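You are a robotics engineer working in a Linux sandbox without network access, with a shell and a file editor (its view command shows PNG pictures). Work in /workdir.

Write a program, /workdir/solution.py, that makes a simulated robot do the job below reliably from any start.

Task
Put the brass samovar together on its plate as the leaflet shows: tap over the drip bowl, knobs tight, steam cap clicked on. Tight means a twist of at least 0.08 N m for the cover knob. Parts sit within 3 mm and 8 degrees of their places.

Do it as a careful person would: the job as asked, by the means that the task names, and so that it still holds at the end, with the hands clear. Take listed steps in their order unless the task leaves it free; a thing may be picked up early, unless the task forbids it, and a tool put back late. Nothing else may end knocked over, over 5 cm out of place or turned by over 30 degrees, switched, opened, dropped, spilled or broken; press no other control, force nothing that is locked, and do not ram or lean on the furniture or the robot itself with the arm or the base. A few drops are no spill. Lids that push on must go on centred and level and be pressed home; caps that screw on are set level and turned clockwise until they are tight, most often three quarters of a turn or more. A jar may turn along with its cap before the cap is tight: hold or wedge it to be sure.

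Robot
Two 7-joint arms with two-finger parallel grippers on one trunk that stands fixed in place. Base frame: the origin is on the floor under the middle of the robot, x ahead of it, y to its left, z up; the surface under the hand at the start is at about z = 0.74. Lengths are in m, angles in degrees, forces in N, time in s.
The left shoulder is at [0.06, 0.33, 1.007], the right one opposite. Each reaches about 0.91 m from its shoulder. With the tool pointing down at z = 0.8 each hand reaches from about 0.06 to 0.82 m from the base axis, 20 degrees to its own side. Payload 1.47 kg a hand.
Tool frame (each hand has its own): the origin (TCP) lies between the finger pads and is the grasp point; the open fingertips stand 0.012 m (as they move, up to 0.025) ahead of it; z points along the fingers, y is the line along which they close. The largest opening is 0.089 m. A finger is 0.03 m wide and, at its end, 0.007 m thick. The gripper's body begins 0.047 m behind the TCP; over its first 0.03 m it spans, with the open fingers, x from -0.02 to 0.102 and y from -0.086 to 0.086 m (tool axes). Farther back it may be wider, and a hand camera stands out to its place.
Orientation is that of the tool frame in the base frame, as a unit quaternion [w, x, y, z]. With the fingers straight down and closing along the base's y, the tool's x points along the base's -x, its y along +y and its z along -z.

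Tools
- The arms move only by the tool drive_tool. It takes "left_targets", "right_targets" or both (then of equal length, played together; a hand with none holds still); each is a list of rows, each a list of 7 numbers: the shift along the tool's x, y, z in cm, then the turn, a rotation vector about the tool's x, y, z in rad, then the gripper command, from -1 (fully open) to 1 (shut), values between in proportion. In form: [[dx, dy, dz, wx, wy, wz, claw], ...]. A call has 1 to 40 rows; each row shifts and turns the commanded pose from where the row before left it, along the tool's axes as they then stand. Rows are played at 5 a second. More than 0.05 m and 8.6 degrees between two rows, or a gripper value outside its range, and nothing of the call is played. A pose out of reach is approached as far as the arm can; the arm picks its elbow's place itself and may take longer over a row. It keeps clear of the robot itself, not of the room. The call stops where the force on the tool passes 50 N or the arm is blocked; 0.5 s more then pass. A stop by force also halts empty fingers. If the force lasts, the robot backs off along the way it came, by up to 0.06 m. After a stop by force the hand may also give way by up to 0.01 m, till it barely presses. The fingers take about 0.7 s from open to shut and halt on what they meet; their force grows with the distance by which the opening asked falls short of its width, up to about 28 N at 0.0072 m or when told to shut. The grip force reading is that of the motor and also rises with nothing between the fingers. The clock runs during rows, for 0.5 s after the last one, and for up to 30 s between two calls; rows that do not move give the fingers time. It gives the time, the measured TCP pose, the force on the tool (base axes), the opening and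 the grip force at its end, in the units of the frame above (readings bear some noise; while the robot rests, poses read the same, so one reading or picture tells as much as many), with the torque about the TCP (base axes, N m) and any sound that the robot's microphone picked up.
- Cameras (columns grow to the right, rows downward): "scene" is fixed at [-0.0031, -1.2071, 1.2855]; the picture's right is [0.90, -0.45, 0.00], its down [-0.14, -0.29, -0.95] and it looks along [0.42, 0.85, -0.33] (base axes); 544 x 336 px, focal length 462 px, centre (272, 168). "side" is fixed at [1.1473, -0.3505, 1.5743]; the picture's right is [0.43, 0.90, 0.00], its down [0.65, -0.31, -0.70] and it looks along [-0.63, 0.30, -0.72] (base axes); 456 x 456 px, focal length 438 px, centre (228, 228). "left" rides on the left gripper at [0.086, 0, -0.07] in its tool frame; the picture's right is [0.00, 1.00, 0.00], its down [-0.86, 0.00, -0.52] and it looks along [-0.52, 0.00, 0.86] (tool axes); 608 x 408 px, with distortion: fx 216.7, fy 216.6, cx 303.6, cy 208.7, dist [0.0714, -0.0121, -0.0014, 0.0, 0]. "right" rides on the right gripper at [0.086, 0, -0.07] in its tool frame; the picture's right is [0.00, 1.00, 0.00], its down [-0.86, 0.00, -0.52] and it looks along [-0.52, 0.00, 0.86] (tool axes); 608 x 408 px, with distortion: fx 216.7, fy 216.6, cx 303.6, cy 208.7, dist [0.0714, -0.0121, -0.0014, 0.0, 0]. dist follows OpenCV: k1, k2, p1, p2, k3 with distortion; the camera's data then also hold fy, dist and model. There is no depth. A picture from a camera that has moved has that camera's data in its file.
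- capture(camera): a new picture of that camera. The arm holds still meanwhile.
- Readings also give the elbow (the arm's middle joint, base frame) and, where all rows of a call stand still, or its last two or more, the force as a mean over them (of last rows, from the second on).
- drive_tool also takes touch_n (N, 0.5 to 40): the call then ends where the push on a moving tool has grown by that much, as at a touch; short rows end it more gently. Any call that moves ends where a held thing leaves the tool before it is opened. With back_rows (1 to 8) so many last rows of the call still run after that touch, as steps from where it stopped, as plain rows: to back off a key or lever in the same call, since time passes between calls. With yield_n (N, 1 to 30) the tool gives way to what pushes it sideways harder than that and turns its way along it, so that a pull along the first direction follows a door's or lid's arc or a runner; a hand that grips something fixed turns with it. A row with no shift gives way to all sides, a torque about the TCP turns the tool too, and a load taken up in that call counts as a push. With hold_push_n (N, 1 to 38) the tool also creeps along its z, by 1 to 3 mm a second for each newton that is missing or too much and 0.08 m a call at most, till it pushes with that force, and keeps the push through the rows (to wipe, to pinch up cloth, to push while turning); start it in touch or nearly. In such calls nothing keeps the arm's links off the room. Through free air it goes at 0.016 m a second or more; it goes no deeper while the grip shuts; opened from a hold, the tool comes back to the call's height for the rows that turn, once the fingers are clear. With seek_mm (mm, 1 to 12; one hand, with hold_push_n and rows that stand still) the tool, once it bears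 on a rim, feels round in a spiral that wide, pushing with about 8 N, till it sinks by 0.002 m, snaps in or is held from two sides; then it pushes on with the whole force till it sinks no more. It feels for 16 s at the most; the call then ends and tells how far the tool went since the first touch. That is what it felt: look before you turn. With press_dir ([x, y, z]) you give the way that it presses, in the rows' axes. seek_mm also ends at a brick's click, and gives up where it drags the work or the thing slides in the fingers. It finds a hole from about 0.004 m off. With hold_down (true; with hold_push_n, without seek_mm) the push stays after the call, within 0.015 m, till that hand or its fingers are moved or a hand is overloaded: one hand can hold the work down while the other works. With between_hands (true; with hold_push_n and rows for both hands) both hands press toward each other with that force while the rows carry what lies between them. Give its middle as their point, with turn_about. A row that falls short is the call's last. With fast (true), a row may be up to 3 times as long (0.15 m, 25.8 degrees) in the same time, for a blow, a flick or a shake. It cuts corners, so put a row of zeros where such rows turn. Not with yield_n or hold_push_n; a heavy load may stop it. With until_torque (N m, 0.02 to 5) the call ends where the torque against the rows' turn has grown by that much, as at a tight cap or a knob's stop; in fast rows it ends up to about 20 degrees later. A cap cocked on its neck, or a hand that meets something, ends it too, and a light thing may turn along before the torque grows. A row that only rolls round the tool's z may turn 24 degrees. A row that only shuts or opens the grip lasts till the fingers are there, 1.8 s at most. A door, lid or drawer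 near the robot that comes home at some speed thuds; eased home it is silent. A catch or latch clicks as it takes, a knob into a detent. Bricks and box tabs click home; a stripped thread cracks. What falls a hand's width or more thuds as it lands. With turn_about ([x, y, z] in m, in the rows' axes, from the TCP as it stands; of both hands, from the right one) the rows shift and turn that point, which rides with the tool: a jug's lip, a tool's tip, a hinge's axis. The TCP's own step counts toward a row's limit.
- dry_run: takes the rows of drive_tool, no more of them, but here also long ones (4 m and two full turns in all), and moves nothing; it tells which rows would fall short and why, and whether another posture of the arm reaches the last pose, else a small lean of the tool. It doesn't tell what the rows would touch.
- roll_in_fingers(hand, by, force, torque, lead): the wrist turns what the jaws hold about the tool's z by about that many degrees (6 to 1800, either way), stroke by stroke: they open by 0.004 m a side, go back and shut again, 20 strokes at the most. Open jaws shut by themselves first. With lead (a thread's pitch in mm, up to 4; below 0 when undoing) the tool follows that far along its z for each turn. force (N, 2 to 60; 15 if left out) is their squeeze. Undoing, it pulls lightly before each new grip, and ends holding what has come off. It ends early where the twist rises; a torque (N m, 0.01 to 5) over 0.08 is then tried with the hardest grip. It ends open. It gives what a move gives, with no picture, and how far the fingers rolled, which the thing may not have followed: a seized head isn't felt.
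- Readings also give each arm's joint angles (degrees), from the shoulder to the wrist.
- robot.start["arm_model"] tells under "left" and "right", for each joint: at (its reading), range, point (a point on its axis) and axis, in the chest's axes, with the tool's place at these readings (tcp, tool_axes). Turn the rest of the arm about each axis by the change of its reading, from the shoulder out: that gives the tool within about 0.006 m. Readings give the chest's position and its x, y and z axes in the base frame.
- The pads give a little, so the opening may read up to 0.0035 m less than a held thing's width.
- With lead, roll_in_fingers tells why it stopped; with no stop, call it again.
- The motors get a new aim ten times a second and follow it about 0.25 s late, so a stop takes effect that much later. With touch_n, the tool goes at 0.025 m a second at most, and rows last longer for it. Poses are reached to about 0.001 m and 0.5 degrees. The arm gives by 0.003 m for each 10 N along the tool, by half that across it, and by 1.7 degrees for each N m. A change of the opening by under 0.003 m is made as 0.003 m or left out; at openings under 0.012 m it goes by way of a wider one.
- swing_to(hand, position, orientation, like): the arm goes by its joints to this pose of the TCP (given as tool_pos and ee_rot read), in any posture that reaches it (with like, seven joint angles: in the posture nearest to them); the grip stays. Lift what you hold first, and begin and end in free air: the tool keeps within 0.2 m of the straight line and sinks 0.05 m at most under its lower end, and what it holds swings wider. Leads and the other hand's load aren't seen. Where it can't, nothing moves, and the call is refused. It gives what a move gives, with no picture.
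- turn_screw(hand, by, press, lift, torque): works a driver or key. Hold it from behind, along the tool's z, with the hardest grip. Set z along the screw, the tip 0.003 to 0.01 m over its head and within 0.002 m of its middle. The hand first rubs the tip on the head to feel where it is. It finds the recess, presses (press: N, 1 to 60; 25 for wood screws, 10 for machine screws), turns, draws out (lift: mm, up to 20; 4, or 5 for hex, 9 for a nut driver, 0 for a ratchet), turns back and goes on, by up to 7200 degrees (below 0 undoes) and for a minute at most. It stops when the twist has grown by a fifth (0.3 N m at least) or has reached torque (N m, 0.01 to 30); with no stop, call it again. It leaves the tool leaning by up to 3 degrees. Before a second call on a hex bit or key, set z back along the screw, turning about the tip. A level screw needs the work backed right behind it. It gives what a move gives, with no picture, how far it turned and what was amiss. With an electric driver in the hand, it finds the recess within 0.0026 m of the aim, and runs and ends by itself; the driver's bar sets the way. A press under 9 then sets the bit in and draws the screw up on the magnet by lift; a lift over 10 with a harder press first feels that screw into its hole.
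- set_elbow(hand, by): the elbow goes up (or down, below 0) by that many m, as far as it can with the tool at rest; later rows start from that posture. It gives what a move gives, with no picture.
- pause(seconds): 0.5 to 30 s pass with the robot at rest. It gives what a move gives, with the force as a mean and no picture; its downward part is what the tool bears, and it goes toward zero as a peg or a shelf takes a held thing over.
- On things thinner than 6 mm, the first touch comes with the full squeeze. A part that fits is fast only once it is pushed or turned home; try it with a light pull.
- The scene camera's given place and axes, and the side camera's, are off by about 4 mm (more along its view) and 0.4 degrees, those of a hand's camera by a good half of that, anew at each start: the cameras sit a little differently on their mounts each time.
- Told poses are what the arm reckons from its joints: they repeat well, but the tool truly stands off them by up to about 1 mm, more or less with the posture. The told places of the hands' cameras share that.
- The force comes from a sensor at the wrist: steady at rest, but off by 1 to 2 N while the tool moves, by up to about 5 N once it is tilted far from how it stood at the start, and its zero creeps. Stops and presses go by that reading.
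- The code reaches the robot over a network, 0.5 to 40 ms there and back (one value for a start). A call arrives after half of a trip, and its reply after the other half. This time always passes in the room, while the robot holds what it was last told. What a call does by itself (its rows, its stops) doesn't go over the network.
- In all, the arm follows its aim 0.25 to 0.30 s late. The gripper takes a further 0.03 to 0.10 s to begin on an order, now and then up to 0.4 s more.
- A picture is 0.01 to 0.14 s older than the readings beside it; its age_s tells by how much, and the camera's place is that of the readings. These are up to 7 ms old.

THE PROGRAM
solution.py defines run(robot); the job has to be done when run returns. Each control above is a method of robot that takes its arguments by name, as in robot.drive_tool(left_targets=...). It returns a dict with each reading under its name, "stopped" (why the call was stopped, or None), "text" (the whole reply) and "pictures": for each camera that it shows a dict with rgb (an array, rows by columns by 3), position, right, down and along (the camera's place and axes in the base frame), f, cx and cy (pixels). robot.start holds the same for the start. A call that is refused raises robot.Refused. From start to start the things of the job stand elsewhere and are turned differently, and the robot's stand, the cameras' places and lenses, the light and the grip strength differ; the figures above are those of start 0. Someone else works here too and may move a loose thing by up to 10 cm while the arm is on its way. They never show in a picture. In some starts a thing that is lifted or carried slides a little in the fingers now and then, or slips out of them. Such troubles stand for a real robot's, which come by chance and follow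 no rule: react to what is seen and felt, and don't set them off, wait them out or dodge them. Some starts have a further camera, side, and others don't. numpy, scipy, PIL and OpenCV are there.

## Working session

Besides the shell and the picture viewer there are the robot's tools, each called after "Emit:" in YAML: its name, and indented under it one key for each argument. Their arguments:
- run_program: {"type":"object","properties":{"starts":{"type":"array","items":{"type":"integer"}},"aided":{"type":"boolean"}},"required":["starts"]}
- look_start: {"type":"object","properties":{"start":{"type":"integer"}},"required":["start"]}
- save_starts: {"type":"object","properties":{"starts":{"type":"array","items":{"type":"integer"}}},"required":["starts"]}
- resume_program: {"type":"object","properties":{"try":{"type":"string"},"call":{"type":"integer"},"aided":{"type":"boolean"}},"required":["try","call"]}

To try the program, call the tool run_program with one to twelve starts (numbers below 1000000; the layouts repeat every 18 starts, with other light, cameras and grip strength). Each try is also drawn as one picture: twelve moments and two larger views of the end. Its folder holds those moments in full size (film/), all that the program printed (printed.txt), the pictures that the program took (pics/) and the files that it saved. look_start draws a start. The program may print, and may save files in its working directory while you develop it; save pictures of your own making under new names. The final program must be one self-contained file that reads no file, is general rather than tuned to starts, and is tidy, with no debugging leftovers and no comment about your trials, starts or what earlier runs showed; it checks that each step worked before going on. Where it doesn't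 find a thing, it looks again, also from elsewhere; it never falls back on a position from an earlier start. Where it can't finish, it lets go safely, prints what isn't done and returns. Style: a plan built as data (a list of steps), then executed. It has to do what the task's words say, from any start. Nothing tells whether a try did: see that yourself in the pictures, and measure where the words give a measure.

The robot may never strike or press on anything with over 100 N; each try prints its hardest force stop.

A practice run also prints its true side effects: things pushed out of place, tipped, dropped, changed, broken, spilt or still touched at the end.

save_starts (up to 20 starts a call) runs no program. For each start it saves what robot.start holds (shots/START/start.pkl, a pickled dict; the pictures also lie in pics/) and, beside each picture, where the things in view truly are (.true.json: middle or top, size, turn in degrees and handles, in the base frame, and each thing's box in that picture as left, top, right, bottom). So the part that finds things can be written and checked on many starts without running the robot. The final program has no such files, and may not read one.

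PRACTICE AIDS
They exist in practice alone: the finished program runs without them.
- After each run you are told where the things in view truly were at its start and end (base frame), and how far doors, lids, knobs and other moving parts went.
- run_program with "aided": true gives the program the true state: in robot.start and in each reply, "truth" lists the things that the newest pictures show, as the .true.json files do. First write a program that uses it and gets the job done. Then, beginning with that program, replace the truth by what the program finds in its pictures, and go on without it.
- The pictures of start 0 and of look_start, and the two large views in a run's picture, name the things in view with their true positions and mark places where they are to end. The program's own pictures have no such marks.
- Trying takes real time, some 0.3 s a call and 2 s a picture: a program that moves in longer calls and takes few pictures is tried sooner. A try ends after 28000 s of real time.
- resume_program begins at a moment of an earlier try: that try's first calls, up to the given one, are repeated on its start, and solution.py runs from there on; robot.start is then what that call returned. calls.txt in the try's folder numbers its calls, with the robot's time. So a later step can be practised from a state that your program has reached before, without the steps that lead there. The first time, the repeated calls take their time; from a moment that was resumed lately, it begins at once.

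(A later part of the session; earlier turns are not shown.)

```bash
cd /workdir; cat src/g_arm.py
```

```text
# ---------------------------------------------------------------- moving one arm

JOINT_EFFORT = np.array([2, 2, 2, 2, 2, 2, 1]) / 400


class Link:
    """The robot and its latest readings."""

    def __init__(self, robot):
        self.robot = robot
        self.readings = robot.start
        self.sounds = []

    def call(self, control, **arguments):
        try:
            self.readings = getattr(self.robot, control)(**arguments)
        except self.robot.Refused as refusal:
            raise Refusal(f'{control} was refused: {refusal}') from None
        self.sounds.append(self.readings.get('heard') or '')
        return self.readings


class Arm:
    """One arm with its hand and camera, and the thing that it holds (load)."""

    def __init__(self, link, room, side):
        self.link, self.room, self.side = link, room, side
        start = link.readings
        self.chain = Chain(start['arm_model'][side], pose(np.transpose(start['chest axes']), start['chest position']))
        self.shoulder = self.chain.points[1]
        self.outward = np.sign(self.shoulder[1])
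        self.other = None
        self.rng = np.random.default_rng(1)
        self.claw = -1.0
        self.load = self.in_hand = self.held_at = None
        self.camera = Camera(MOUNT)
        self.aim, self.trail = self.tool, []
        self.rest = min(self.chain.solve((shift(0.28, 0.36 * self.outward, 1.14) @ turn(X, 180))[None], 8)[0], key=self.chain.strain)

    def reading(self, name):
        return np.array(self.link.readings[f'{self.side}_{name}'], float)

    @property
    def tool(self):
        return pose(Rotation.from_quat(self.reading('ee_rot'), scalar_first=True).as_matrix(), self.reading('tool_pos'))

    @property
    def joints(self):
        return self.reading('joint angles')

    @property
    def gap(self):
        return round(float(self.reading('finger_gap')), 3)

    # ---- what it takes up room with

    def hand_and_load(self):
        hand = hand_balls(self.gap)
        if self.load is None:
            return hand
        skin = apply(self.in_hand, self.load.kind.skin)
        return np.r_[hand, np.c_[skin, np.zeros(len(skin))]]

    def body(self, joints=None):
        """All its balls in the base frame."""
        tools, limbs = self.chain.limbs((self.joints if joints is None else joints)[None])
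        hand = self.hand_and_load()
        return np.r_[self.column(), np.c_[limbs[0], Chain.LIMB_RADII], np.c_[apply(tools[0], hand[:, :3]), hand[:, 3]]]

    def column(self):
        return np.array([(*self.shoulder - Z * drop, 0.08) for drop in (0.08, 0.16, 0.24)])

    def limb_clearance(self, joints, others, skip=()):
        """How far the arm's links keep from the room, and they and the hand's bulk from the robot itself."""
        tools, limbs = self.chain.limbs(joints)
        hand = apply_each(tools, HAND_BULK[:, :3])
        own = np.linalg.norm(hand[:, :, None] - limbs[:, None, :10], axis=-1) - HAND_BULK[:, 3:] - Chain.LIMB_RADII[:10]
        middles, radii = np.concatenate([limbs, hand], 1), np.r_[Chain.LIMB_RADII, HAND_BULK[:, 3]]
        return np.minimum.reduce([self.room.clearance(limbs[:, 3:], radii[3:13], [self.load, *skip]), own.min((1, 2)),
                                  ball_clearance(middles[:, 9:], radii[9:], self.column()),
                                  ball_clearance(limbs, radii[:13], others)])

    def clearance(self, joints):
        """The least distance of the whole arm and its load from the room, itself and the other arm."""
        hand, others = self.hand_and_load(), self.other.body()
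        middles = apply_each(self.chain.forward(joints)[0], hand[:, :3])
        return np.minimum.reduce([self.limb_clearance(joints, others), ball_clearance(middles, hand[:, 3], others),
                                  self.room.clearance(middles, hand[:, 3], [self.load], self.room.ceiling)])

    # ---- long moves, by the joints

    def waypoints(self, ends, count):
        """Postures that a way between two postures may lead over: mostly higher and nearer to the shoulder."""
        tools = self.chain.forward(ends)[0]
        home, back = unit((self.shoulder - tools[:, :3, 3]) * (1, 1, 0)), -tools[:, :3, 2]
        raised, rng = [], self.rng
        for start, bend in ((Z, home), (back, Z), (unit(Y * self.outward + Z), home)):
            joints = ends
            for length in (0.04, 0.09, 0.15, 0.22, 0.3):
                targets = tools.copy()
                targets[:, :3, 3] += length * (start + 2 * length * bend)
                joints, good = self.chain.follow(joints, targets)
                raised += list(joints[good])
        raised += [end - np.eye(7)[1] * back for end in ends for back in (15, 35)]
        mixed = ends[0] + rng.uniform(0, 1, (count, 1)) * (ends[1] - ends[0])
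        mixed += rng.uniform(0, 0.7, (count, 1)) * (Chain.EASY - mixed) * (0, 1, 1, 1, 1, 1, 0)
        mixed += rng.normal(0, 14, (count, 7)) - np.eye(7)[1] * rng.uniform(0, 40, (count, 1))
        found = np.clip(np.r_[raised + self.trail[-6:] * (count < 20), mixed], self.chain.low + 10, self.chain.high - 10)
        return found[self.clearance(found) > 0.025]

    def stretch(self, a, b):
        """Postures on the straight way from a to b, close enough for nothing to slip between them."""
        return np.linspace(a, b, int(abs(b - a) @ (0.7, 0.7, 0.5, 0.5, 0.3, 0.3, 0.15) / 1.1) + 3)

    def route(self, goal, counts):
        """The corners of a free way to the goal posture, or None."""
        nodes = np.array([self.joints, goal])
        wanted = self.clearance(nodes)
        wanted = np.minimum(wanted - 0.3 * abs(wanted), 0.022)
        tilts = self.load_tilts(nodes)
        free = {}

        def passable(i, j):
            if (i, j) not in free:
                way = self.stretch(nodes[i], nodes[j])
                tips = self.chain.forward(way)[0]
                need = np.minimum(0.022, (wanted + 0.1 * distance(tips[:, None], ends)).min(1))
                free[i, j] = self.load_tilts(way).max() < tilts.max() + 25 and all(
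                    np.all(self.clearance(way[part]) > need[part] - 1e-3) for part in (slice(1, None, 4), slice(None)))
            return free[i, j]

        ends = self.chain.forward(nodes)[0]
        for count in counts:
            if count:
                nodes = np.r_[nodes, self.waypoints(nodes[:2], count)]
            lengths = cdist(nodes, nodes, 'euclidean', w=(2, 2, 1, 1, 0.5, 0.5, 0.25)) + 40
            for _ in range(4 * count + 1):
                tolls = 6 * np.bincount([end for leg, good in free.items() if not good for end in leg], minlength=len(nodes))
                costs = lengths + tolls + tolls[:, None]
                for leg, good in free.items():
                    costs[leg] = lengths[leg] * good
                before = dijkstra(costs, indices=0, return_predecessors=True)[1]
                if before[1] < 0:
                    break
                way = [1]
                while way[0]:
                    way.insert(0, before[way[0]])
                if all(passable(i, j) for i, j in zip(way, way[1:])):
                    return nodes[way[1:]]
        return None

    def load_tilts(self, joints):
        """How far a big load leans in these postures."""
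        if self.load is None or self.load.kind.shape.radius < 0.045:
            return np.zeros(len(joints))
        return np.degrees(np.arccos(np.clip((self.chain.forward(joints)[0] @ self.in_hand)[:, 2, 2], -1, 1)))

    def swing(self, goal, splits=3):
        """Go straight in joint space, in legs that bend and sag little and that the robot accepts."""
        if abs(goal - self.joints).max() < 1:
            return
        way = np.linspace(self.joints, goal, 21)
        tools = self.chain.forward(way)[0]
        places = tools[:, :3, 3]
        bend = np.linalg.norm(places - np.linspace(places[0], places[-1], 21), axis=1).max()
        reply = None
        if not splits or bend < 0.15 and places[:, 2].min() > places[[0, -1], 2].min() - 0.035:
            orientation = Rotation.from_matrix(tools[-1, :3, :3]).as_quat(scalar_first=True)
            with suppress(Refusal):
                reply = self.link.call('swing_to', hand=self.side, position=places[-1].tolist(),
                                       orientation=orientation.tolist(), like=goal.tolist())
        if reply is None:
            if not splits:
                raise Refusal(f'the {self.side} arm would not swing that way')
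            self.swing(way[10], splits - 1)
            self.swing(goal, splits - 1)
            return
        self.aim = self.tool if reply['stopped'] else tools[-1]
        self.carry()
        if reply['stopped']:
            raise Setback(f"the {self.side} arm was stopped: {reply['stopped']}")

    def reach_any(self, joints, costs, margin=0.025):
        """Travel to the cheapest of these postures that keeps clear and has a free way to it; its number, or None."""
        order = np.argsort(costs + self.chain.strain(joints) + self.effort(joints))
        failed = []
        for batch in np.array_split(order, len(order) // 60 + 1):
            for number in batch[self.clearance(joints[batch]) > margin] if len(batch) else ():
                if any(abs(joints[number] - other).max() < 25 for other in failed):
                    continue
                corners = self.route(joints[number], (0, 12, 40) if len(joints) > 5 else (0, 12, 30, 60, 90))
                if corners is not None:
                    with suppress(Refusal):
                        for corner in corners:
                            self.trail.append(self.joints)
                            self.swing(corner)
                        return number
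                failed.append(joints[number])
                if len(failed) == 6:
                    return None
        return None

    def retire(self):
        return abs(self.joints - self.rest).max() < 2 or self.reach_any(self.rest[None], np.zeros(1), 0.01) is not None

    def effort(self, joints):
        return abs(joints - self.joints) @ JOINT_EFFORT

    # ---- short moves, along straight lines

    def drive(self, poses, **options):
        """Lead the tool through these poses; why it was stopped, if it was."""
        for first in range(0, len(poses), 40):
            rows, aim = [], self.aim
            for target in poses[first:first + 40]:
                # Rows count to a tenth of a millimetre; what one leaves over goes into the next.
                step = inverse(aim) @ target
                move, twist = step[:3, 3].round(4), rotation_vector(step).round(4)
                rows.append(np.r_[100 * move, twist, self.claw].tolist())
                aim = aim @ shift(move) @ spin(twist)
            stopped = self.link.call('drive_tool', **{f'{self.side}_targets': rows}, **options)['stopped']
            self.aim = self.tool if stopped else aim
            self.carry()
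            if stopped:
                return stopped
        return None

    def line(self, start, end, step):
        return between(start, end, int(max(distance(start, end) / step, angle_between(start, end) / 6)) + 1)

    def glide(self, target, step=0.015, **options):
        return self.drive(self.line(self.aim, target, step), **options)

    def move(self, target, step=0.015):
        """Glide to a target through what should be free air."""
        if self.glide(target, step) or distance(self.tool, target) > 0.004:
            self.aim = self.tool
            raise Setback(f'the {self.side} hand did not get where it was sent')

    def support(self):
        """The upward force on the hand at rest."""
        self.link.call('pause', seconds=0.5)
        return self.reading('wrist_force')[2]

    def wriggle_down(self):
        """Go a step down with a small circling motion."""
        circle = np.array([(0.7, 0, -0.3), (0, 0.7, -0.6), (-0.7, 0, -0.9), (0, -0.7, -1.2), (0, 0, -1.5)]) * MM
        return self.drive([shift(offset) @ self.aim for offset in circle])

    def unload(self):
        """Stop pressing down."""
        self.glide(shift(Z * (self.tool - self.aim)[2, 3]) @ self.aim)

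    def postures(self, tools):
        """The postures in which the arm would pass through these tool poses, as far as it can."""
        joints, found = self.joints[None], []
        for tool in tools:
            joints, good = self.chain.follow(joints, tool[None], least_agility=0.016)
            if not good[0]:
                break
            found.append(joints[0])
        return np.reshape(found, (-1, 7))

    def set_gap(self, gap):
        """Drive the fingers to this opening; 0 grips."""
        self.claw = float(np.clip(1 - 2 * gap / OPEN, -1, 1))
        self.drive(self.aim[None])

    def grip(self, width):
        """Shut the fingers on something this wide."""
        before = self.gap
        self.set_gap(0)
        if abs(self.gap + 0.0005 - width) > min(0.004, width * 0.7):
            self.set_gap(before)
            raise Setback(f'the {self.side} fingers did not meet what they were to hold')

    def carry(self):
        """Keep track of the load, and of its loss."""
        thing = self.load
        if thing is not None:
            thing.at = self.tool @ self.in_hand
            if self.gap < max(self.held_at - 0.012, self.held_at / 3):
                self.load = None
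                thing.lose()
                raise Setback(f'the {thing.name} slipped out of the fingers')

    # ---- its camera

    def picture(self):
        return self.link.robot.capture(camera=self.side)['pictures'][self.side]

    def fingers(self):
        pad = shift(0, self.gap / 2, fingertip(self.gap))
        return [Thing('finger', KINDS['pad'], self.tool @ turn(Z, angle) @ pad) for angle in (0, 180)]

    def bulk(self):
        """Its balls without those of the fingers and the load."""
        body = self.body()
        return body[body[:, 3] > 0.005]

    def view(self, picture=None):
        view = View(picture or self.picture(), self.camera, self.tool)
        mask_hand(view, self.gap)
        view.fingers, view.balls = self.other.fingers(), self.other.bulk()
        return view

    def aimed(self, eye, target, up):
        """The tool pose that puts the camera at eye, with target a little above the picture's middle."""
        along = unit(np.subtract(target, eye))
        return frame(-np.asarray(up), along, eye) @ turn(X, -15) @ inverse(self.camera.mount)

    def look_at(self, points, reach, elevations, unlike=(), through=()):
        """A view of these points from about this far, from another side than the eyes in unlike; None if there is none."""
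        middle = points.mean(0)
        things = [t for t in self.room.known() if t not in through] + self.other.fingers()
        bulk, targets, costs = self.other.bulk(), [], []
        for elevation, azimuth in product(elevations, range(0, 360, 20)):
            way = apply(turn(Z, azimuth) @ turn(Y, -elevation), X)
            shown = in_sight(middle + reach * way, points, things, bulk).mean()
            alike = max([abs(way @ unit(eye[:3, 3] - middle)) for eye in unlike], default=0)
            if shown > 0.25 and alike < 0.88:
                for roll, farther in product(range(0, 360, 60), (1, 1.35, 1.8)):
                    targets.append(self.aimed(middle + farther * reach * way, middle, apply(turn(way, roll), Z)))
                    costs.append(10 * (1 - shown) + 6 * alike ** 2 + 4 * (farther - 1) + abs(elevation - elevations[0]) / 25)
        best = np.argsort(costs)[:700]
        if not len(best):
            return None
        joints, which = self.chain.solve(np.array(targets)[best], 2)
        return self.view() if self.reach_any(joints, np.array(costs)[best][which]) is not None else None
```

```bash
cd /workdir; cat src/h_holds.py
```

```text
# ---------------------------------------------------------------- ways to take hold of a part

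@dataclass(eq=False)
class Hold:
    """The pads on two sides of a centre in the part, closing along across (millimetres and degrees).
    depths: from the fingertips back to the centre; offsets: from the pads' middle line to the centre;
    leans: of the tool about across, 0 being from above; azimuths: turns of all this about the part's z;
    skews: by how much the closing pads may have to square the part up. A hold that costs over 3 is a last resort,
    and a frail one bears the part only while it stays tilted as it lies."""
    centre: tuple
    width: float
    depths: tuple
    leans: range = range(-90, 91, 15)
    offsets: tuple = (0,)
    azimuths: range = (0,)
    skews: tuple = (0,)
    across: tuple = (0, 1, 0)
    play: float = 5
    cost: float = 0
    frail: bool = False

    @property
    def gap(self):
        return min((self.width + 2 * self.play) * MM, OPEN)

    @cache
    def grips(self, kind):
        """Where the part has room between the open fingers: the tool's poses in the part's frame
        before and after they close, and the costs."""
        found, centre = [], np.array(self.centre) * MM
        sides, down = (1, -1) if kind.turns == 1 or self.across[2] else (1,), -X if self.across[2] else -Z
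        for azimuth, lean, side, depth, offset, skew in product(self.azimuths, self.leans, sides, self.depths,
                                                                self.offsets, self.skews):
            pads = turn(Z, azimuth) @ frame(side * np.array(self.across), apply(turn(self.across, lean), down), centre)
            back = shift(-offset * MM, 0, depth * MM - fingertip(self.width * MM))
            cost = self.cost + (wrap(lean) / 45) ** 2 + abs(depth - self.depths[0]) / 6 + (offset / 10) ** 2 + abs(skew) / 10
            found.append((pads @ turn(X, skew) @ back, pads @ back, cost))
        tools, held, costs = map(np.array, zip(*found))
        hand = hand_balls(round(self.gap, 3))
        clear = (kind.shape.distance(apply_each(tools, hand[:, :3])) - hand[:, 3]).min(1) > 0.0008
        return tools[clear], held[clear], costs[clear]


HALF_ROUND, ROUND = range(0, 180, 15), range(0, 360, 15)
HOLDS = {
    'foot': [Hold((0, 0, 49), 54, (12,), play=7)],
    'bowl': [Hold((0, 0, 27), 72, (10, 6), play=7)],
    'tank': [Hold((0, 57.4, 125), 5, (28, 17), range(-10, 11, 10), azimuths=ROUND, play=7),
             Hold((0, 57.4, 115), 5, (14,), (-45, -35, -25, 25, 35, 45), azimuths=ROUND, play=7, cost=4),
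             Hold((0, 66, 95.7), 23, (5,), (-90,), azimuths=(0, 180), across=(1, 0, 0), play=3.5, cost=4, frail=True),
             Hold((0, 66, 95.7), 23, (4, 2, 0), range(-135, -44, 15), (0, -8, 8), (0, 180), across=(1, 0, 0), play=3.5, cost=4, frail=True),
             Hold((-89, 0, 50), 18.8, (8, 4), range(-150, 1, 15), (0, -7, 7), play=4, cost=4, frail=True)],
    'handle': [Hold((20.7, 0, 26.6), 50, (7, 4.5, 2.5), range(-180, 180, 5), (0, -6, 6, -11, 11), play=4),
               Hold((0, 0, 15), 15.4, (6, 2), range(-180, 180, 10), (0, -5, 5, -10, 10), play=3.5, cost=4),
               Hold((0, 0, 5), 15.4, (6, 3), range(120, 241, 10), (0, -6, 6, -11, 11), play=3.5, cost=4),
               Hold((0, 0, 15), 15.4, (4,), range(-180, 180, 15), (0, -8, 8), skews=(-25, -15, 15, 25), play=7, cost=4)],
    'lever': [Hold((0, 0, 39), 5.4, (3, 0, -2), offsets=(0, -8, 8), across=(1, 0, 0), play=3.5),
              Hold((0, 0, 33), 29.2, (5, 3), offsets=(0, -8, 8), play=4, cost=5)],
    'tube': [Hold((0, 0, height), 40, (12,), range(-135, 136, 15), cost=cost)
             for height, cost in ((118, 0), (130, 1), (85, 2), (55, 4))],
    'cover': [Hold((0, 0, 18), 49.4, (5.5, 3, 0), range(-30, 31, 10), (0, -8, 8), HALF_ROUND)],
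    'cap': [Hold((0, 0, 10), 17, (6, 3), offsets=(0, -5, 5, -9, 9), play=4),
            Hold((0, 0, 8), 17, (4, 2), range(-180, 180, 15), (-9, 9, -13, 13), play=2.5, cost=4),
            Hold((0, 0, 10.5), 21, (5, 3), (0,), (0, -6, 6, -11, 11), across=(0, 0, 1), play=3, cost=4)],
    'knob': [Hold((0, 0, 21), 21, (8, 5, 2), offsets=(0, -5, 5, -9, 9), play=4),
             Hold((0, 0, 21), 21, (4, 2), range(-180, 180, 15), (-9, 9, -13, 13), play=2.5, cost=4),
             Hold((0, 0, 6), 12.6, (4, 2), range(-180, 180, 15), (-10, 10, -13, 13), play=2.5, cost=4),
             Hold((0, 0, 15), 30, (6, 3), (0,), (0, -6, 6, -11, 11), across=(0, 0, 1), play=3, cost=4)],
    'crown': [Hold((0, 0, 29.5), 60, (9, 5), play=6)],
    'pot': [Hold((0, 0, 63.5), 51.2, (4, 1), range(-30, 31, 10), (0, -8, 8), HALF_ROUND),
            Hold((0, 0, 34), 82.6, (8,), range(-75, 76, 15), azimuths=(-30, -15, 0, 15, 30), across=(1, 0, 0), cost=2)],
    'lid': [Hold((0, 0, 25), 14.6, (7, 4), offsets=(0, -7, 7)), Hold((0, 0, 8.5), 48, (5, 2), cost=2)]}

# The leans about its y in which a part is set down to be taken anew, where that is not just upright.
LAYS = {'foot': (0, 113), 'handle': (43, 60, 75, 90, 105), 'lever': (85,), 'tube': (0, 90), 'cap': (0, 90), 'knob': (0, 90)}

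BACK = 0.05


@dataclass
class Stations:
    """Places where one arm can take or leave a part: for each the grip's number, the part's pose, the postures
    there, drawn back from the part and lifted with it, and a cost."""
    grip: np.ndarray
    at: np.ndarray
    joints: np.ndarray
    back: np.ndarray
    lifted: np.ndarray
    cost: np.ndarray


def roomy_grips(room, thing, at, grips, hold, lift):
    """The grips that leave room to come in open, to close and to lift: numbers, part poses, clearances."""
    if not thing.kind.turns and 1 < tilt_of(at) < 179:
        at = frame(np.cross(Z, at[:3, 2]), at[:3, 2], at[:3, 3])
    ats = at @ thing.kind.symmetries
    numbers, ats = np.repeat(np.arange(len(grips)), len(ats)), np.tile(ats, (len(grips), 1, 1))
    hand = hand_balls(round(hold.gap, 3))
    above = ((ats @ grips[numbers])[:, 2] @ np.c_[hand[:, :3], np.ones(len(hand))].T - hand[:, 3]).min(1, initial=9) > room.table
    numbers, ats, least = numbers[above], ats[above], np.full(above.sum(), 0.005)
    closed = [(hold.width * MM, 0, height) for height in np.linspace(0, lift, 4)]
    for gap, back, height in closed + [(hold.gap, back, 0) for back in (0, 0.012, 0.03, BACK)]:
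        tools = shift(Z * height) @ ats @ grips[numbers] @ shift(0, 0, -back)
        least = np.minimum(least, room.hand_room(tools, gap, [thing]))
        numbers, ats, least = (values[least > 0.0009] for values in (numbers, ats, least))
    return numbers, ats, least


def stations(arm, thing, grips, roomy, lift):
    """Those of the roomy grips at which this arm keeps clear and moves well, while the other one rests."""
    numbers, ats, least = roomy
    tools = ats @ grips[numbers]
    near = np.flatnonzero(np.linalg.norm(tools[:, :3, 3] - 0.2 * tools[:, :3, 2] - arm.shoulder, axis=1) < 0.8)
    if not len(near):
        return Stations(near, np.zeros((0, 4, 4)), *np.zeros((3, 0, 7)), near)
    joints, which = arm.chain.solve(tools[near], 3)
    which = near[which]
    back, good = arm.chain.follow(joints, tools[which] @ shift(0, 0, -BACK))
    lifted, liftable = arm.chain.follow(joints, shift(Z * lift) @ tools[which])
    good &= liftable & (np.maximum(abs(back - joints), abs(lifted - joints)).max(1, initial=0) < 35)
    resting = arm.other.body(arm.other.rest)
    for postures in (joints, back):
        good[good] = arm.limb_clearance(postures[good], resting, [thing]) > 0.015
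    which = which[good]
    return Stations(numbers[which], ats[which], joints[good], back[good], lifted[good],
                    arm.chain.strain(joints[good]) + 0.003 / least[which])


@dataclass
class Transfer:
    """How one arm takes a part so that it can leave it as wanted."""
    cost: float
    arm: Arm
    hold: Hold
    grip: np.ndarray
    at: np.ndarray
    back: np.ndarray
    held: np.ndarray = None
    rise: float = 0


def transfers(arms, thing, rise, goal, lift):
    """Ways to take a thing, raise it by rise, and lower it by lift to the goal pose; the cheapest first."""
    found = []
    for hold in HOLDS[thing.kind.name]:
        if found and hold.cost > 3 or hold.frail and (tilt_of(thing.at) < 25 or thing.at[2, :3] @ goal[2, :3] < 0.99):
            continue
        grips, held, costs = hold.grips(thing.kind)
        taking = roomy_grips(arms[0].room, thing, thing.at, grips, hold, rise)
        usable = np.unique(taking[0])
        numbers, ats, least = roomy_grips(arms[0].room, thing, goal, held[usable], hold, lift)
        leaving = usable[numbers], ats, least
        for arm in arms:
            takes = stations(arm, thing, grips, [values[np.isin(taking[0], leaving[0])] for values in taking], rise)
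            leaves = stations(arm, thing, held, [values[np.isin(leaving[0], takes.grip)] for values in leaving], lift)
            for number in np.unique(leaves.grip):
                i, j = np.flatnonzero(takes.grip == number), np.flatnonzero(leaves.grip == number)
                onward = cdist(takes.lifted[i], leaves.lifted[j], 'cityblock', w=JOINT_EFFORT) + leaves.cost[j]
                total = costs[number] + takes.cost[i] + onward.min(1) + arm.effort(takes.back[i]) / 2
                found += [Transfer(total[k], arm, hold, grips[number], takes.at[i[k]], takes.back[i[k]], held[number], rise)
                          for k in np.argsort(total)[:3]]
    return sorted(found, key=lambda transfer: transfer.cost)


# ---- pressing the cap, and turning a knob while the other hand steadies the cover

PRESS = Hold((0, 0, 21), 0, (-1.5,), (0, -10, 10), play=0), Hold((0, 0, 11), 17, (4,), offsets=(0, -5, 5), play=4)
TWIST = Hold((0, 0, 23), 21, (5,), (0, -15, 15, -30, 30, -45, 45, -60, 60), play=2)
STEADY = {name: Hold((0, 0, height), width, (5,), (-90, -75, -60, 60, 75, 90), (0, -5, 5, -9, 9), play=4)
          for name, height, width in (('knob', 21, 21), ('cap', 11, 17))}
NOTCH = 15


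def holds_in_place(arm, thing, hold):
    """The ways for an arm to take hold of a thing that stays where it is, and the postures at the thing."""
    grips, _, costs = hold.grips(thing.kind)
    found = stations(arm, thing, grips, roomy_grips(arm.room, thing, thing.at, grips, hold, 0), 0)
    costs = costs[found.grip] + found.cost
    order = np.argsort(costs)
    return [Transfer(costs[k], arm, hold, grips[found.grip[k]], found.at[k], found.back[k]) for k in order], found.joints[order]


def longest_stroke(arm, knob):
    """The best clockwise swing of this hand round an upright knob: its first hold, and its postures a NOTCH apart."""
    ways, joints = holds_in_place(arm, knob, TWIST)
    if not ways:
        return None, joints
    tools, resting = np.array([way.at @ way.grip for way in ways]), arm.other.body(arm.other.rest)
    trails, lengths, live = [joints], np.zeros(len(ways)), np.arange(len(ways))
    for count in range(1, 22):
        turned = turn(Z, -NOTCH * count, knob.middle) @ tools[live]
        joints, good = arm.chain.follow(trails[-1][live], turned)
        good &= (arm.room.hand_room(turned, TWIST.gap, [knob]) > 0.0005) & (abs(joints - trails[-1][live]).max(1, initial=0) < 30)
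        good[good] = arm.limb_clearance(joints[good], resting, [knob]) > 0.012
        trails.append(trails[-1].copy())
        trails[-1][live], live = joints, live[good]
        lengths[live] += 1
    best = np.argmin([way.cost + 150 / (length + 0.1) for way, length in zip(ways, lengths)])
    return ways[best], np.array(trails)[:int(lengths[best]) + 1, best]


def twists(arm, knob, anchors):
    """Ways for this arm to turn a knob in strokes while the other one holds one of the anchors:
    the cost, this arm's hold, the stroke's angle, the anchor, and the other arm's hold."""
    def sparse(body):
        return body[(body[:, 3] > 0.005) | (np.arange(len(body)) % 5 == 0)]

    first, postures = longest_stroke(arm, knob)
    if len(postures) < 5:
        return []
    sweep, found = np.array([sparse(arm.body(joints)) for joints in postures]), []
    for anchor in anchors:
        ways, joints = holds_in_place(arm.other, anchor, STEADY[anchor.kind.name])
        for way, posture in list(zip(ways, joints))[:300]:
            others = np.r_[sparse(arm.other.body(posture)), sparse(arm.other.body(way.back))]
            blocked = np.flatnonzero(np.r_[True, ball_clearance(sweep[..., :3], sweep[0, :, 3], others) < 0.018, True])
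            start, length = blocked[np.diff(blocked).argmax()], np.diff(blocked).max() - 2
            if length > 3:
                found.append((first.cost + way.cost + 150 / length, start, length, anchor, way))
    chosen = []
    for cost, start, length, anchor, way in sorted(found, key=lambda entry: entry[0])[:40]:
        at = turn(Z, -NOTCH * start, knob.middle) @ first.at
        back = arm.chain.follow(postures[start][None], (at @ first.grip @ shift(0, 0, -BACK))[None])[0][0]
        chosen.append((cost, Transfer(cost, arm, TWIST, first.grip, at, back), NOTCH * length, anchor, way))
    return chosen
```

```bash
cd /workdir; cat src/k_mover.py
```

```text
# ---------------------------------------------------------------- moving one part

SHADOW = 0.11
FLAT, STACKED = belief((0.002, 0.002, 0.0003), (0.05, 0.05, 0.7)), belief((0.0015, 0.0015, 0.0005), (0.3, 0.3, 1))
NUDGES = np.array([(0, 0, 0), (0, 0, 0), (1, 0, 0), (-1, 0, 0), (0, 1, 0), (0, -1, 0)]) * MM


def nearest_alike(kind, at, wanted):
    """Of the poses in which a part looks as it does at at, the one nearest to wanted."""
    relative = inverse(at) @ wanted
    angle = np.degrees(np.arctan2(relative[1, 0] - relative[0, 1], relative[0, 0] + relative[1, 1]))
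    return at @ turn(Z, angle - wrap(angle, 360 / kind.turns) if kind.turns else angle)


class Mover(Bench):
    """Takes parts and lowers them into seats. seated: the things in their seats; tried: the holds used so far."""

    def __init__(self, robot):
        super().__init__(robot)
        self.seated = {'board': self.board, 'plate': self.plate}
        self.tried = []

    def goal(self, seat):
        at = self.seated[seat.base].at @ seat.at
        if seat.guide:
            guide = self.seated[seat.guide]
            at = shift((apply(guide.at, Z * guide.kind.shape.high[2]) - at[:3, 3]) * (1, 1, 0)) @ at
        return at

    def riders(self, name):
        """The parts that sit on this one beside its axis."""
        return [self.seated[other] for other, seat in SEATS.items()
                if other in self.seated and seat.base == name and seat.at[:2, 3].any()]

    def follow(self, name, views, scope):
        """Keep track of a part in its seat that may have turned by so much, and of its riders."""
        if self.seated[name].kind.body:
            spin_about_axis(self.seated[name], views, self.room.known(), scope, self.riders(name))

    # ---- choosing a way

    def staleness(self, way):
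        """What it costs that this hold is like one that has been tried."""
        tool = way.at @ way.grip
        return sum(3 for arm, old in self.tried if arm is way.arm and distance(old, tool) < 0.02 and angle_between(old, tool) < 25)

    def transfers(self, thing, seat):
        goal = self.goal(seat)
        rise = max(0.04, seat.lift * MM) if np.linalg.norm((thing.at - goal)[:2, 3]) < 0.06 else 0.04
        found = transfers(self.arms, thing, rise, shift(Z * seat.short * MM) @ goal, (seat.lift - seat.short) * MM)
        for way in found:
            way.cost += self.staleness(way)
        return sorted(found, key=lambda way: way.cost)

    def free_spots(self, thing):
        """Places on the board (its frame) with much room round them and in easy reach."""
        radius = thing.kind.core.shape.radius
        grid = np.array(list(product(np.arange(-0.14, 0.15, 0.02), np.arange(-0.38, 0.39, 0.02), [0])))
        grid = grid[(abs(grid[:, 0]) < 0.15 - radius / 2) & (abs(grid[:, 1]) > SHADOW + 0.02)]
        places = apply(self.board.at, grid)
        others = np.concatenate([apply(t.at, t.kind.skin) for t in self.room.known(thing)])
        others = others[others[:, 2] > places[0, 2] + 0.002]
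        room = (cdist(places[:, :2], others[:, :2]) - 0.3 * np.minimum(others[:, 2] - places[0, 2], 0.2)).min(1) - radius
        score = 25 * np.minimum(room, 0.08) - 3 * abs(places[:, 0] - 0.5) - 2 * abs(abs(places[:, 1]) - 0.2)
        score -= np.linalg.norm(places - thing.middle, axis=1)
        score[room < -radius / 3] = -np.inf
        spots = []
        while len(spots) < 3 and score.max() > -np.inf:
            spots.append(grid[score.argmax()])
            score[np.linalg.norm(grid - spots[-1], axis=1) < 0.12] = -np.inf
        return spots

    def lay_bys(self, thing, spot, rest):
        """Seats on the board at this spot for a thing in this rest, turned in every way that leaves it room."""
        rest = rest @ shift(-thing.kind.shape.middle)
        rest = shift(spot - Z * apply(rest, thing.kind.skin)[:, 2].min()) @ rest
        upright = tilt_of(rest) < 1
        yaws = range(0, 360, 360 if upright and not thing.kind.turns else 30)
        ats = np.array([turn(Z, yaw, spot) @ rest for yaw in yaws])
        skins = apply_each(shift(Z * 0.008) @ self.board.at @ ats, thing.kind.skin)
        roomy = self.room.clearance(skins, np.zeros(skins.shape[1]), [thing]) > 0.006
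        return [Seat(thing.kind.name, 'board', at, 0, 30, short=0 if upright else 2) for at in ats[roomy]]

    def rests(self, thing):
        """The sure ways for a thing to lie, then leans from which it may topple into one, the most upright first."""
        sure = [turn(Y, tilt) for tilt in LAYS.get(thing.kind.name, (0,))]
        now, axis = pose(thing.at[:3, :3]), rotation_vector(align(thing.at[:3, 2], Z))
        return sure, [turn(axis, tilt_of(now) - tilt) @ now for tilt in (*range(30, int(tilt_of(now)) - 20, 15), tilt_of(now))]

    def plan(self, thing, seat):
        """Where to take a thing next, to its seat (if any) or to a lay-by on the way, and the transfers that lead there."""
        ways = seat and self.transfers(thing, seat)
        if ways:
            return seat, ways
        spots, (sure, leaning), dead_ends = self.free_spots(thing), self.rests(thing), []
        for spot, rest in product(spots, sure):
            found = []
            for stop in self.lay_bys(thing, spot, rest):
                ways = self.transfers(thing, stop)
                onward = self.transfers(Thing(thing.name, thing.kind, self.goal(stop)), seat) if ways and seat else ways
                if onward:
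                    found.append((ways[0].cost + onward[0].cost - 2 * np.log(len(onward)), stop, ways))
                elif ways and tilt_of(rest) < tilt_of(thing.at) - 20:
                    dead_ends.append((stop, ways))
            if found:
                return min(found, key=lambda entry: entry[0])[1:]
        if dead_ends:
            return dead_ends[0]
        for rest, spot in product(leaning, spots[:2]):
            found = [(stop, self.transfers(thing, stop)) for stop in self.lay_bys(thing, spot, rest)]
            if any(ways for _, ways in found):
                return min(found, key=lambda entry: entry[1][0].cost if entry[1] else np.inf)
        raise Setback(f'no way to take the {thing.name}')

    # ---- taking

    def come_near(self, thing, ways):
        """Bring the open hand of the best of these ways close to the thing; the way that it took."""
        arm, hold = ways[0].arm, ways[0].hold
        ways = [way for way in ways if way.arm is arm and way.hold is hold][:60]
        arm.set_gap(hold.gap)
        number = arm.reach_any(np.array([way.back for way in ways]), np.array([2 * way.cost for way in ways]), 0.0005)
        way = ways[number or 0]
        self.tried.append((arm, way.at @ way.grip))
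        if number is None:
            raise Setback(f'no free way to the {thing.name}')
        return way

    def close_in(self, thing, way):
        """Feel the last stretch forward until the thing lies between the fingers."""
        arm, tool = way.arm, nearest_alike(thing.kind, thing.at, way.at) @ way.grip
        arm.move(tool @ shift(0, 0, -way.hold.depths[0] * MM - 0.015))
        arm.glide(tool, 0.005, touch_n=4)
        if distance(arm.tool, tool) > 0.003:
            tips = [ball for ball in hand_balls(arm.gap) if ball[2] > fingertip(arm.gap) - 0.002]
            self.room.snags += [(*apply(arm.tool, ball[:3] + 0.002 * Z), ball[3]) for ball in tips]
            raise Snag(f'the fingers met something on their way to the {thing.name}')
        self.room.snags.clear()

    def take(self, thing, ways, views):
        self.park(ways[0].arm.other)
        way = self.come_near(thing, ways)
        arm, views = way.arm, [*views, way.arm.view()]
        refine(thing, views, self.room)
        if self.appraise(thing, views[-1:]) < 0.25:
            raise Setback(f'the {thing.name} is not where it was')
        thing.at = nearest_alike(thing.kind, thing.at, way.at)
        self.close_in(thing, way)
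        arm.grip(way.hold.width * MM)
        arm.load, arm.held_at = thing, arm.gap
        arm.in_hand = inverse(way.held) @ way.grip @ inverse(arm.tool) @ thing.at
        arm.in_hand[1, 3] = inverse(way.held)[1, 3]
        arm.move(shift(Z * way.rise) @ arm.aim, 0.01)
        return way

    # ---- placing

    def bring(self, arm, seat):
        """Carry the load to above its seat, turned so that the hand can lower it."""
        thing, grip = arm.load, inverse(arm.in_hand)
        ats = self.goal(seat) @ thing.kind.symmetries
        least = np.min([self.room.hand_room(shift(Z * height * MM) @ ats @ grip, arm.gap + 0.006, [thing])
                        for height in np.linspace(seat.short + seat.proud, seat.lift, 4)], 0)
        good = least > np.clip(least.max() - 0.0005, -0.001, 0.001)
        roomy = np.zeros(good.sum(), int), shift(Z * seat.short * MM) @ ats[good], np.clip(least[good], 0.0005, 0.005)
        found = stations(arm, thing, grip[None], roomy, (seat.lift - seat.short) * MM)
        self.park(arm.other)
        if arm.reach_any(found.lifted, found.cost, 0.001) is None:
            raise Setback(f'no free way to bring the {thing.name}')

    def sight(self, arm, seat, views):
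        """Fit the load, which may have slid in the fingers, and what it is to go on; how well both are borne out."""
        base = self.seated[seat.guide or seat.base]
        thing, others, expected = arm.load, self.room.known(), arm.load.at
        lever = thing.middle - apply(arm.tool, Z * (fingertip(arm.gap) - 0.007))
        firm, slid = (belief(place, angle, arm.tool[:3, :3], lever)
                      for place, angle in ((0.0004, (1.5, 1.5, 2)), ((0.003, 0.0006, 0.003), (3, 8, 3))))
        moved = Thing(thing.name, thing.kind, expected)
        fit({thing: firm}, views, others)
        if track(moved, slid, views, others) > likeness(thing, views, others) + 0.03:
            thing.at, firm = moved.at, slid
        self.follow(seat.guide or seat.base, views, 5)
        stands = {} if base is self.board else {base: FLAT if base is self.plate else STACKED}
        fit({thing: firm, **stands}, views, others, (5, 3, 2, 2), expected)
        arm.in_hand = inverse(arm.tool) @ thing.at
        return likeness(thing, views, others), 1 if base is self.board else borne_out(base, views, others)

    def target(self, arm, seat, height):
        """The tool pose that holds the load this high (mm) over its seat."""
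        return shift(Z * height * MM) @ nearest_alike(arm.load.kind, self.goal(seat), arm.load.at) @ inverse(arm.in_hand)

    def make_room(self, arm, tools):
        """Park the other arm if it is in the way of these tool poses; whether it could stay."""
        bodies = np.array([arm.body(joints) for joints in (arm.joints, *arm.postures(tools))])
        if ball_clearance(bodies[..., :3], bodies[0, :, 3], arm.other.body()).min() > 0.012:
            return True
        self.park(arm.other)
        return False

    def line_up(self, arm, seat, eyes):
        """Hold the load straight over its seat as both cameras see it, the other one from elsewhere than these eyes;
        whether that camera still watches."""
        thing, watching = arm.load, False
        for _ in range(4):
            if watching:
                seen = arm.other.view()
            else:
                seen = seat.base != 'board' and arm.other.look_at(
                    thing.marks(0.02), 0.11 + thing.kind.shape.radius, (20, 8, 35, 50, 65), [arm.tool @ MOUNT, *eyes], [thing])
            own = arm.view()
            if min(self.sight(arm, seat, [own, seen] if seen else [own])) < 0.2 and seat.base != 'board':
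                raise Setback(f'the {thing.name} or its seat is not where it was')
            hover, low = (self.target(arm, seat, height) for height in (seat.lift, seat.short + seat.proud))
            way = np.r_[arm.line(arm.tool, hover, 0.02), arm.line(hover, low, 0.02)]
            if len(arm.postures(way)) < len(way) or self.room.hand_room(way, arm.gap + 0.003, [thing]).min() < -0.001:
                self.bring(arm, seat)
                watching = False
                continue
            close = np.linalg.norm((hover @ arm.in_hand - thing.at)[:2, 3]) < 0.003 and angle_between(arm.tool, hover) < 2.5
            watching = self.make_room(arm, np.r_[way, [low @ shift(0, 0, -BACK)]] if close else way[:1]) and bool(seen)
            arm.move(hover, 0.005)
            if close:
                eyes += [seen.eye] if seen and not eyes else []
                return watching
        raise Setback(f'the {thing.name} could not be lined up')

    def lower(self, arm, seat, nudge):
        """Let the load down until it bears; whether that is in its seat."""
        hover, near, end = (shift(nudge) @ self.target(arm, seat, height)
                            for height in (seat.lift, seat.depth + 3, seat.short or seat.proud - 5))
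        slack = np.clip(seat.depth / 2, 2.3, 3)

        def excess():
            return (arm.load.at - self.goal(seat))[2, 3] / MM - seat.short - seat.proud

        if nudge.any():
            arm.move(hover)
        free = arm.support()
        stopped = arm.drive(np.r_[arm.line(hover, near, 0.005), arm.line(near, end, 0.002)], touch_n=3)
        for _ in range(12 * bool(stopped and seat.push)):
            if excess() < 1 or arm.reading('wrist_force')[2] - free > seat.push or arm.wriggle_down():
                break
        if not seat.short:
            arm.unload()
        if -slack - seat.proud < excess() < slack or seat.base == 'board':
            return True
        if seat.proud:
            # A knob or cap that has caught would take the cover up with it.
            low = arm.aim
            arm.move(shift(Z * 0.006) @ low)
            if arm.support() < free - 0.8:
                arm.move(low)
                return True
        arm.move(hover, 0.008)
        return False

    def place(self, arm, seat):
        """Put the load into a seat, still holding it; whether the other camera watches."""
        self.bring(arm, seat)
        eyes = []
        for nudge in NUDGES:
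            watching = self.line_up(arm, seat, eyes)
            if self.lower(arm, seat, nudge):
                return watching
        raise Setback(f'the {arm.load.name} would not go in')

    def let_go(self, arm, gap):
        arm.load = None
        arm.set_gap(gap)
        arm.move(arm.aim @ shift(0, 0, -BACK))

    # ---- after a setback

    def put_aside(self, arm):
        """Set the load down on the board in any way that the hand allows."""
        thing = arm.load
        self.back_off(arm)
        for rest, spot in product(sum(self.rests(thing), []), self.free_spots(thing)):
            for stop in self.lay_bys(thing, spot, rest):
                with suppress(Setback):
                    self.place(arm, stop)
                    self.let_go(arm, min(arm.gap + 0.01, OPEN))
                if arm.load is None:
                    return

    def back_off(self, arm):
        """Move the hand away from whatever it is close to, by the freer of two ways."""
        if arm.load is None and arm.claw == 1 and arm.gap > 0.002:
            arm.set_gap(arm.gap + 0.006)
        if arm.clearance(arm.joints[None])[0] < 0.01:
            ways = [arm.line(arm.aim, end, 0.005) for end in (arm.aim @ shift(0, 0, -BACK), shift(Z * BACK) @ arm.aim)]
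            ways = [way[:len(arm.postures(way))] for way in ways]
            arm.drive(max(ways, key=lambda way: np.sum(arm.clearance(arm.postures(way)) + 0.2) if len(way) else 0), touch_n=6)

    def withdraw(self):
        """Empty both hands and take them out of the way."""
        for arm in sorted(self.arms, key=lambda arm: arm.load is not None):
            with suppress(Exception):
                if arm.load is not None:
                    self.put_aside(arm)
                self.back_off(arm)
        for arm in (*self.arms, self.arms[0]):
            with suppress(Setback):
                self.park(arm)
```

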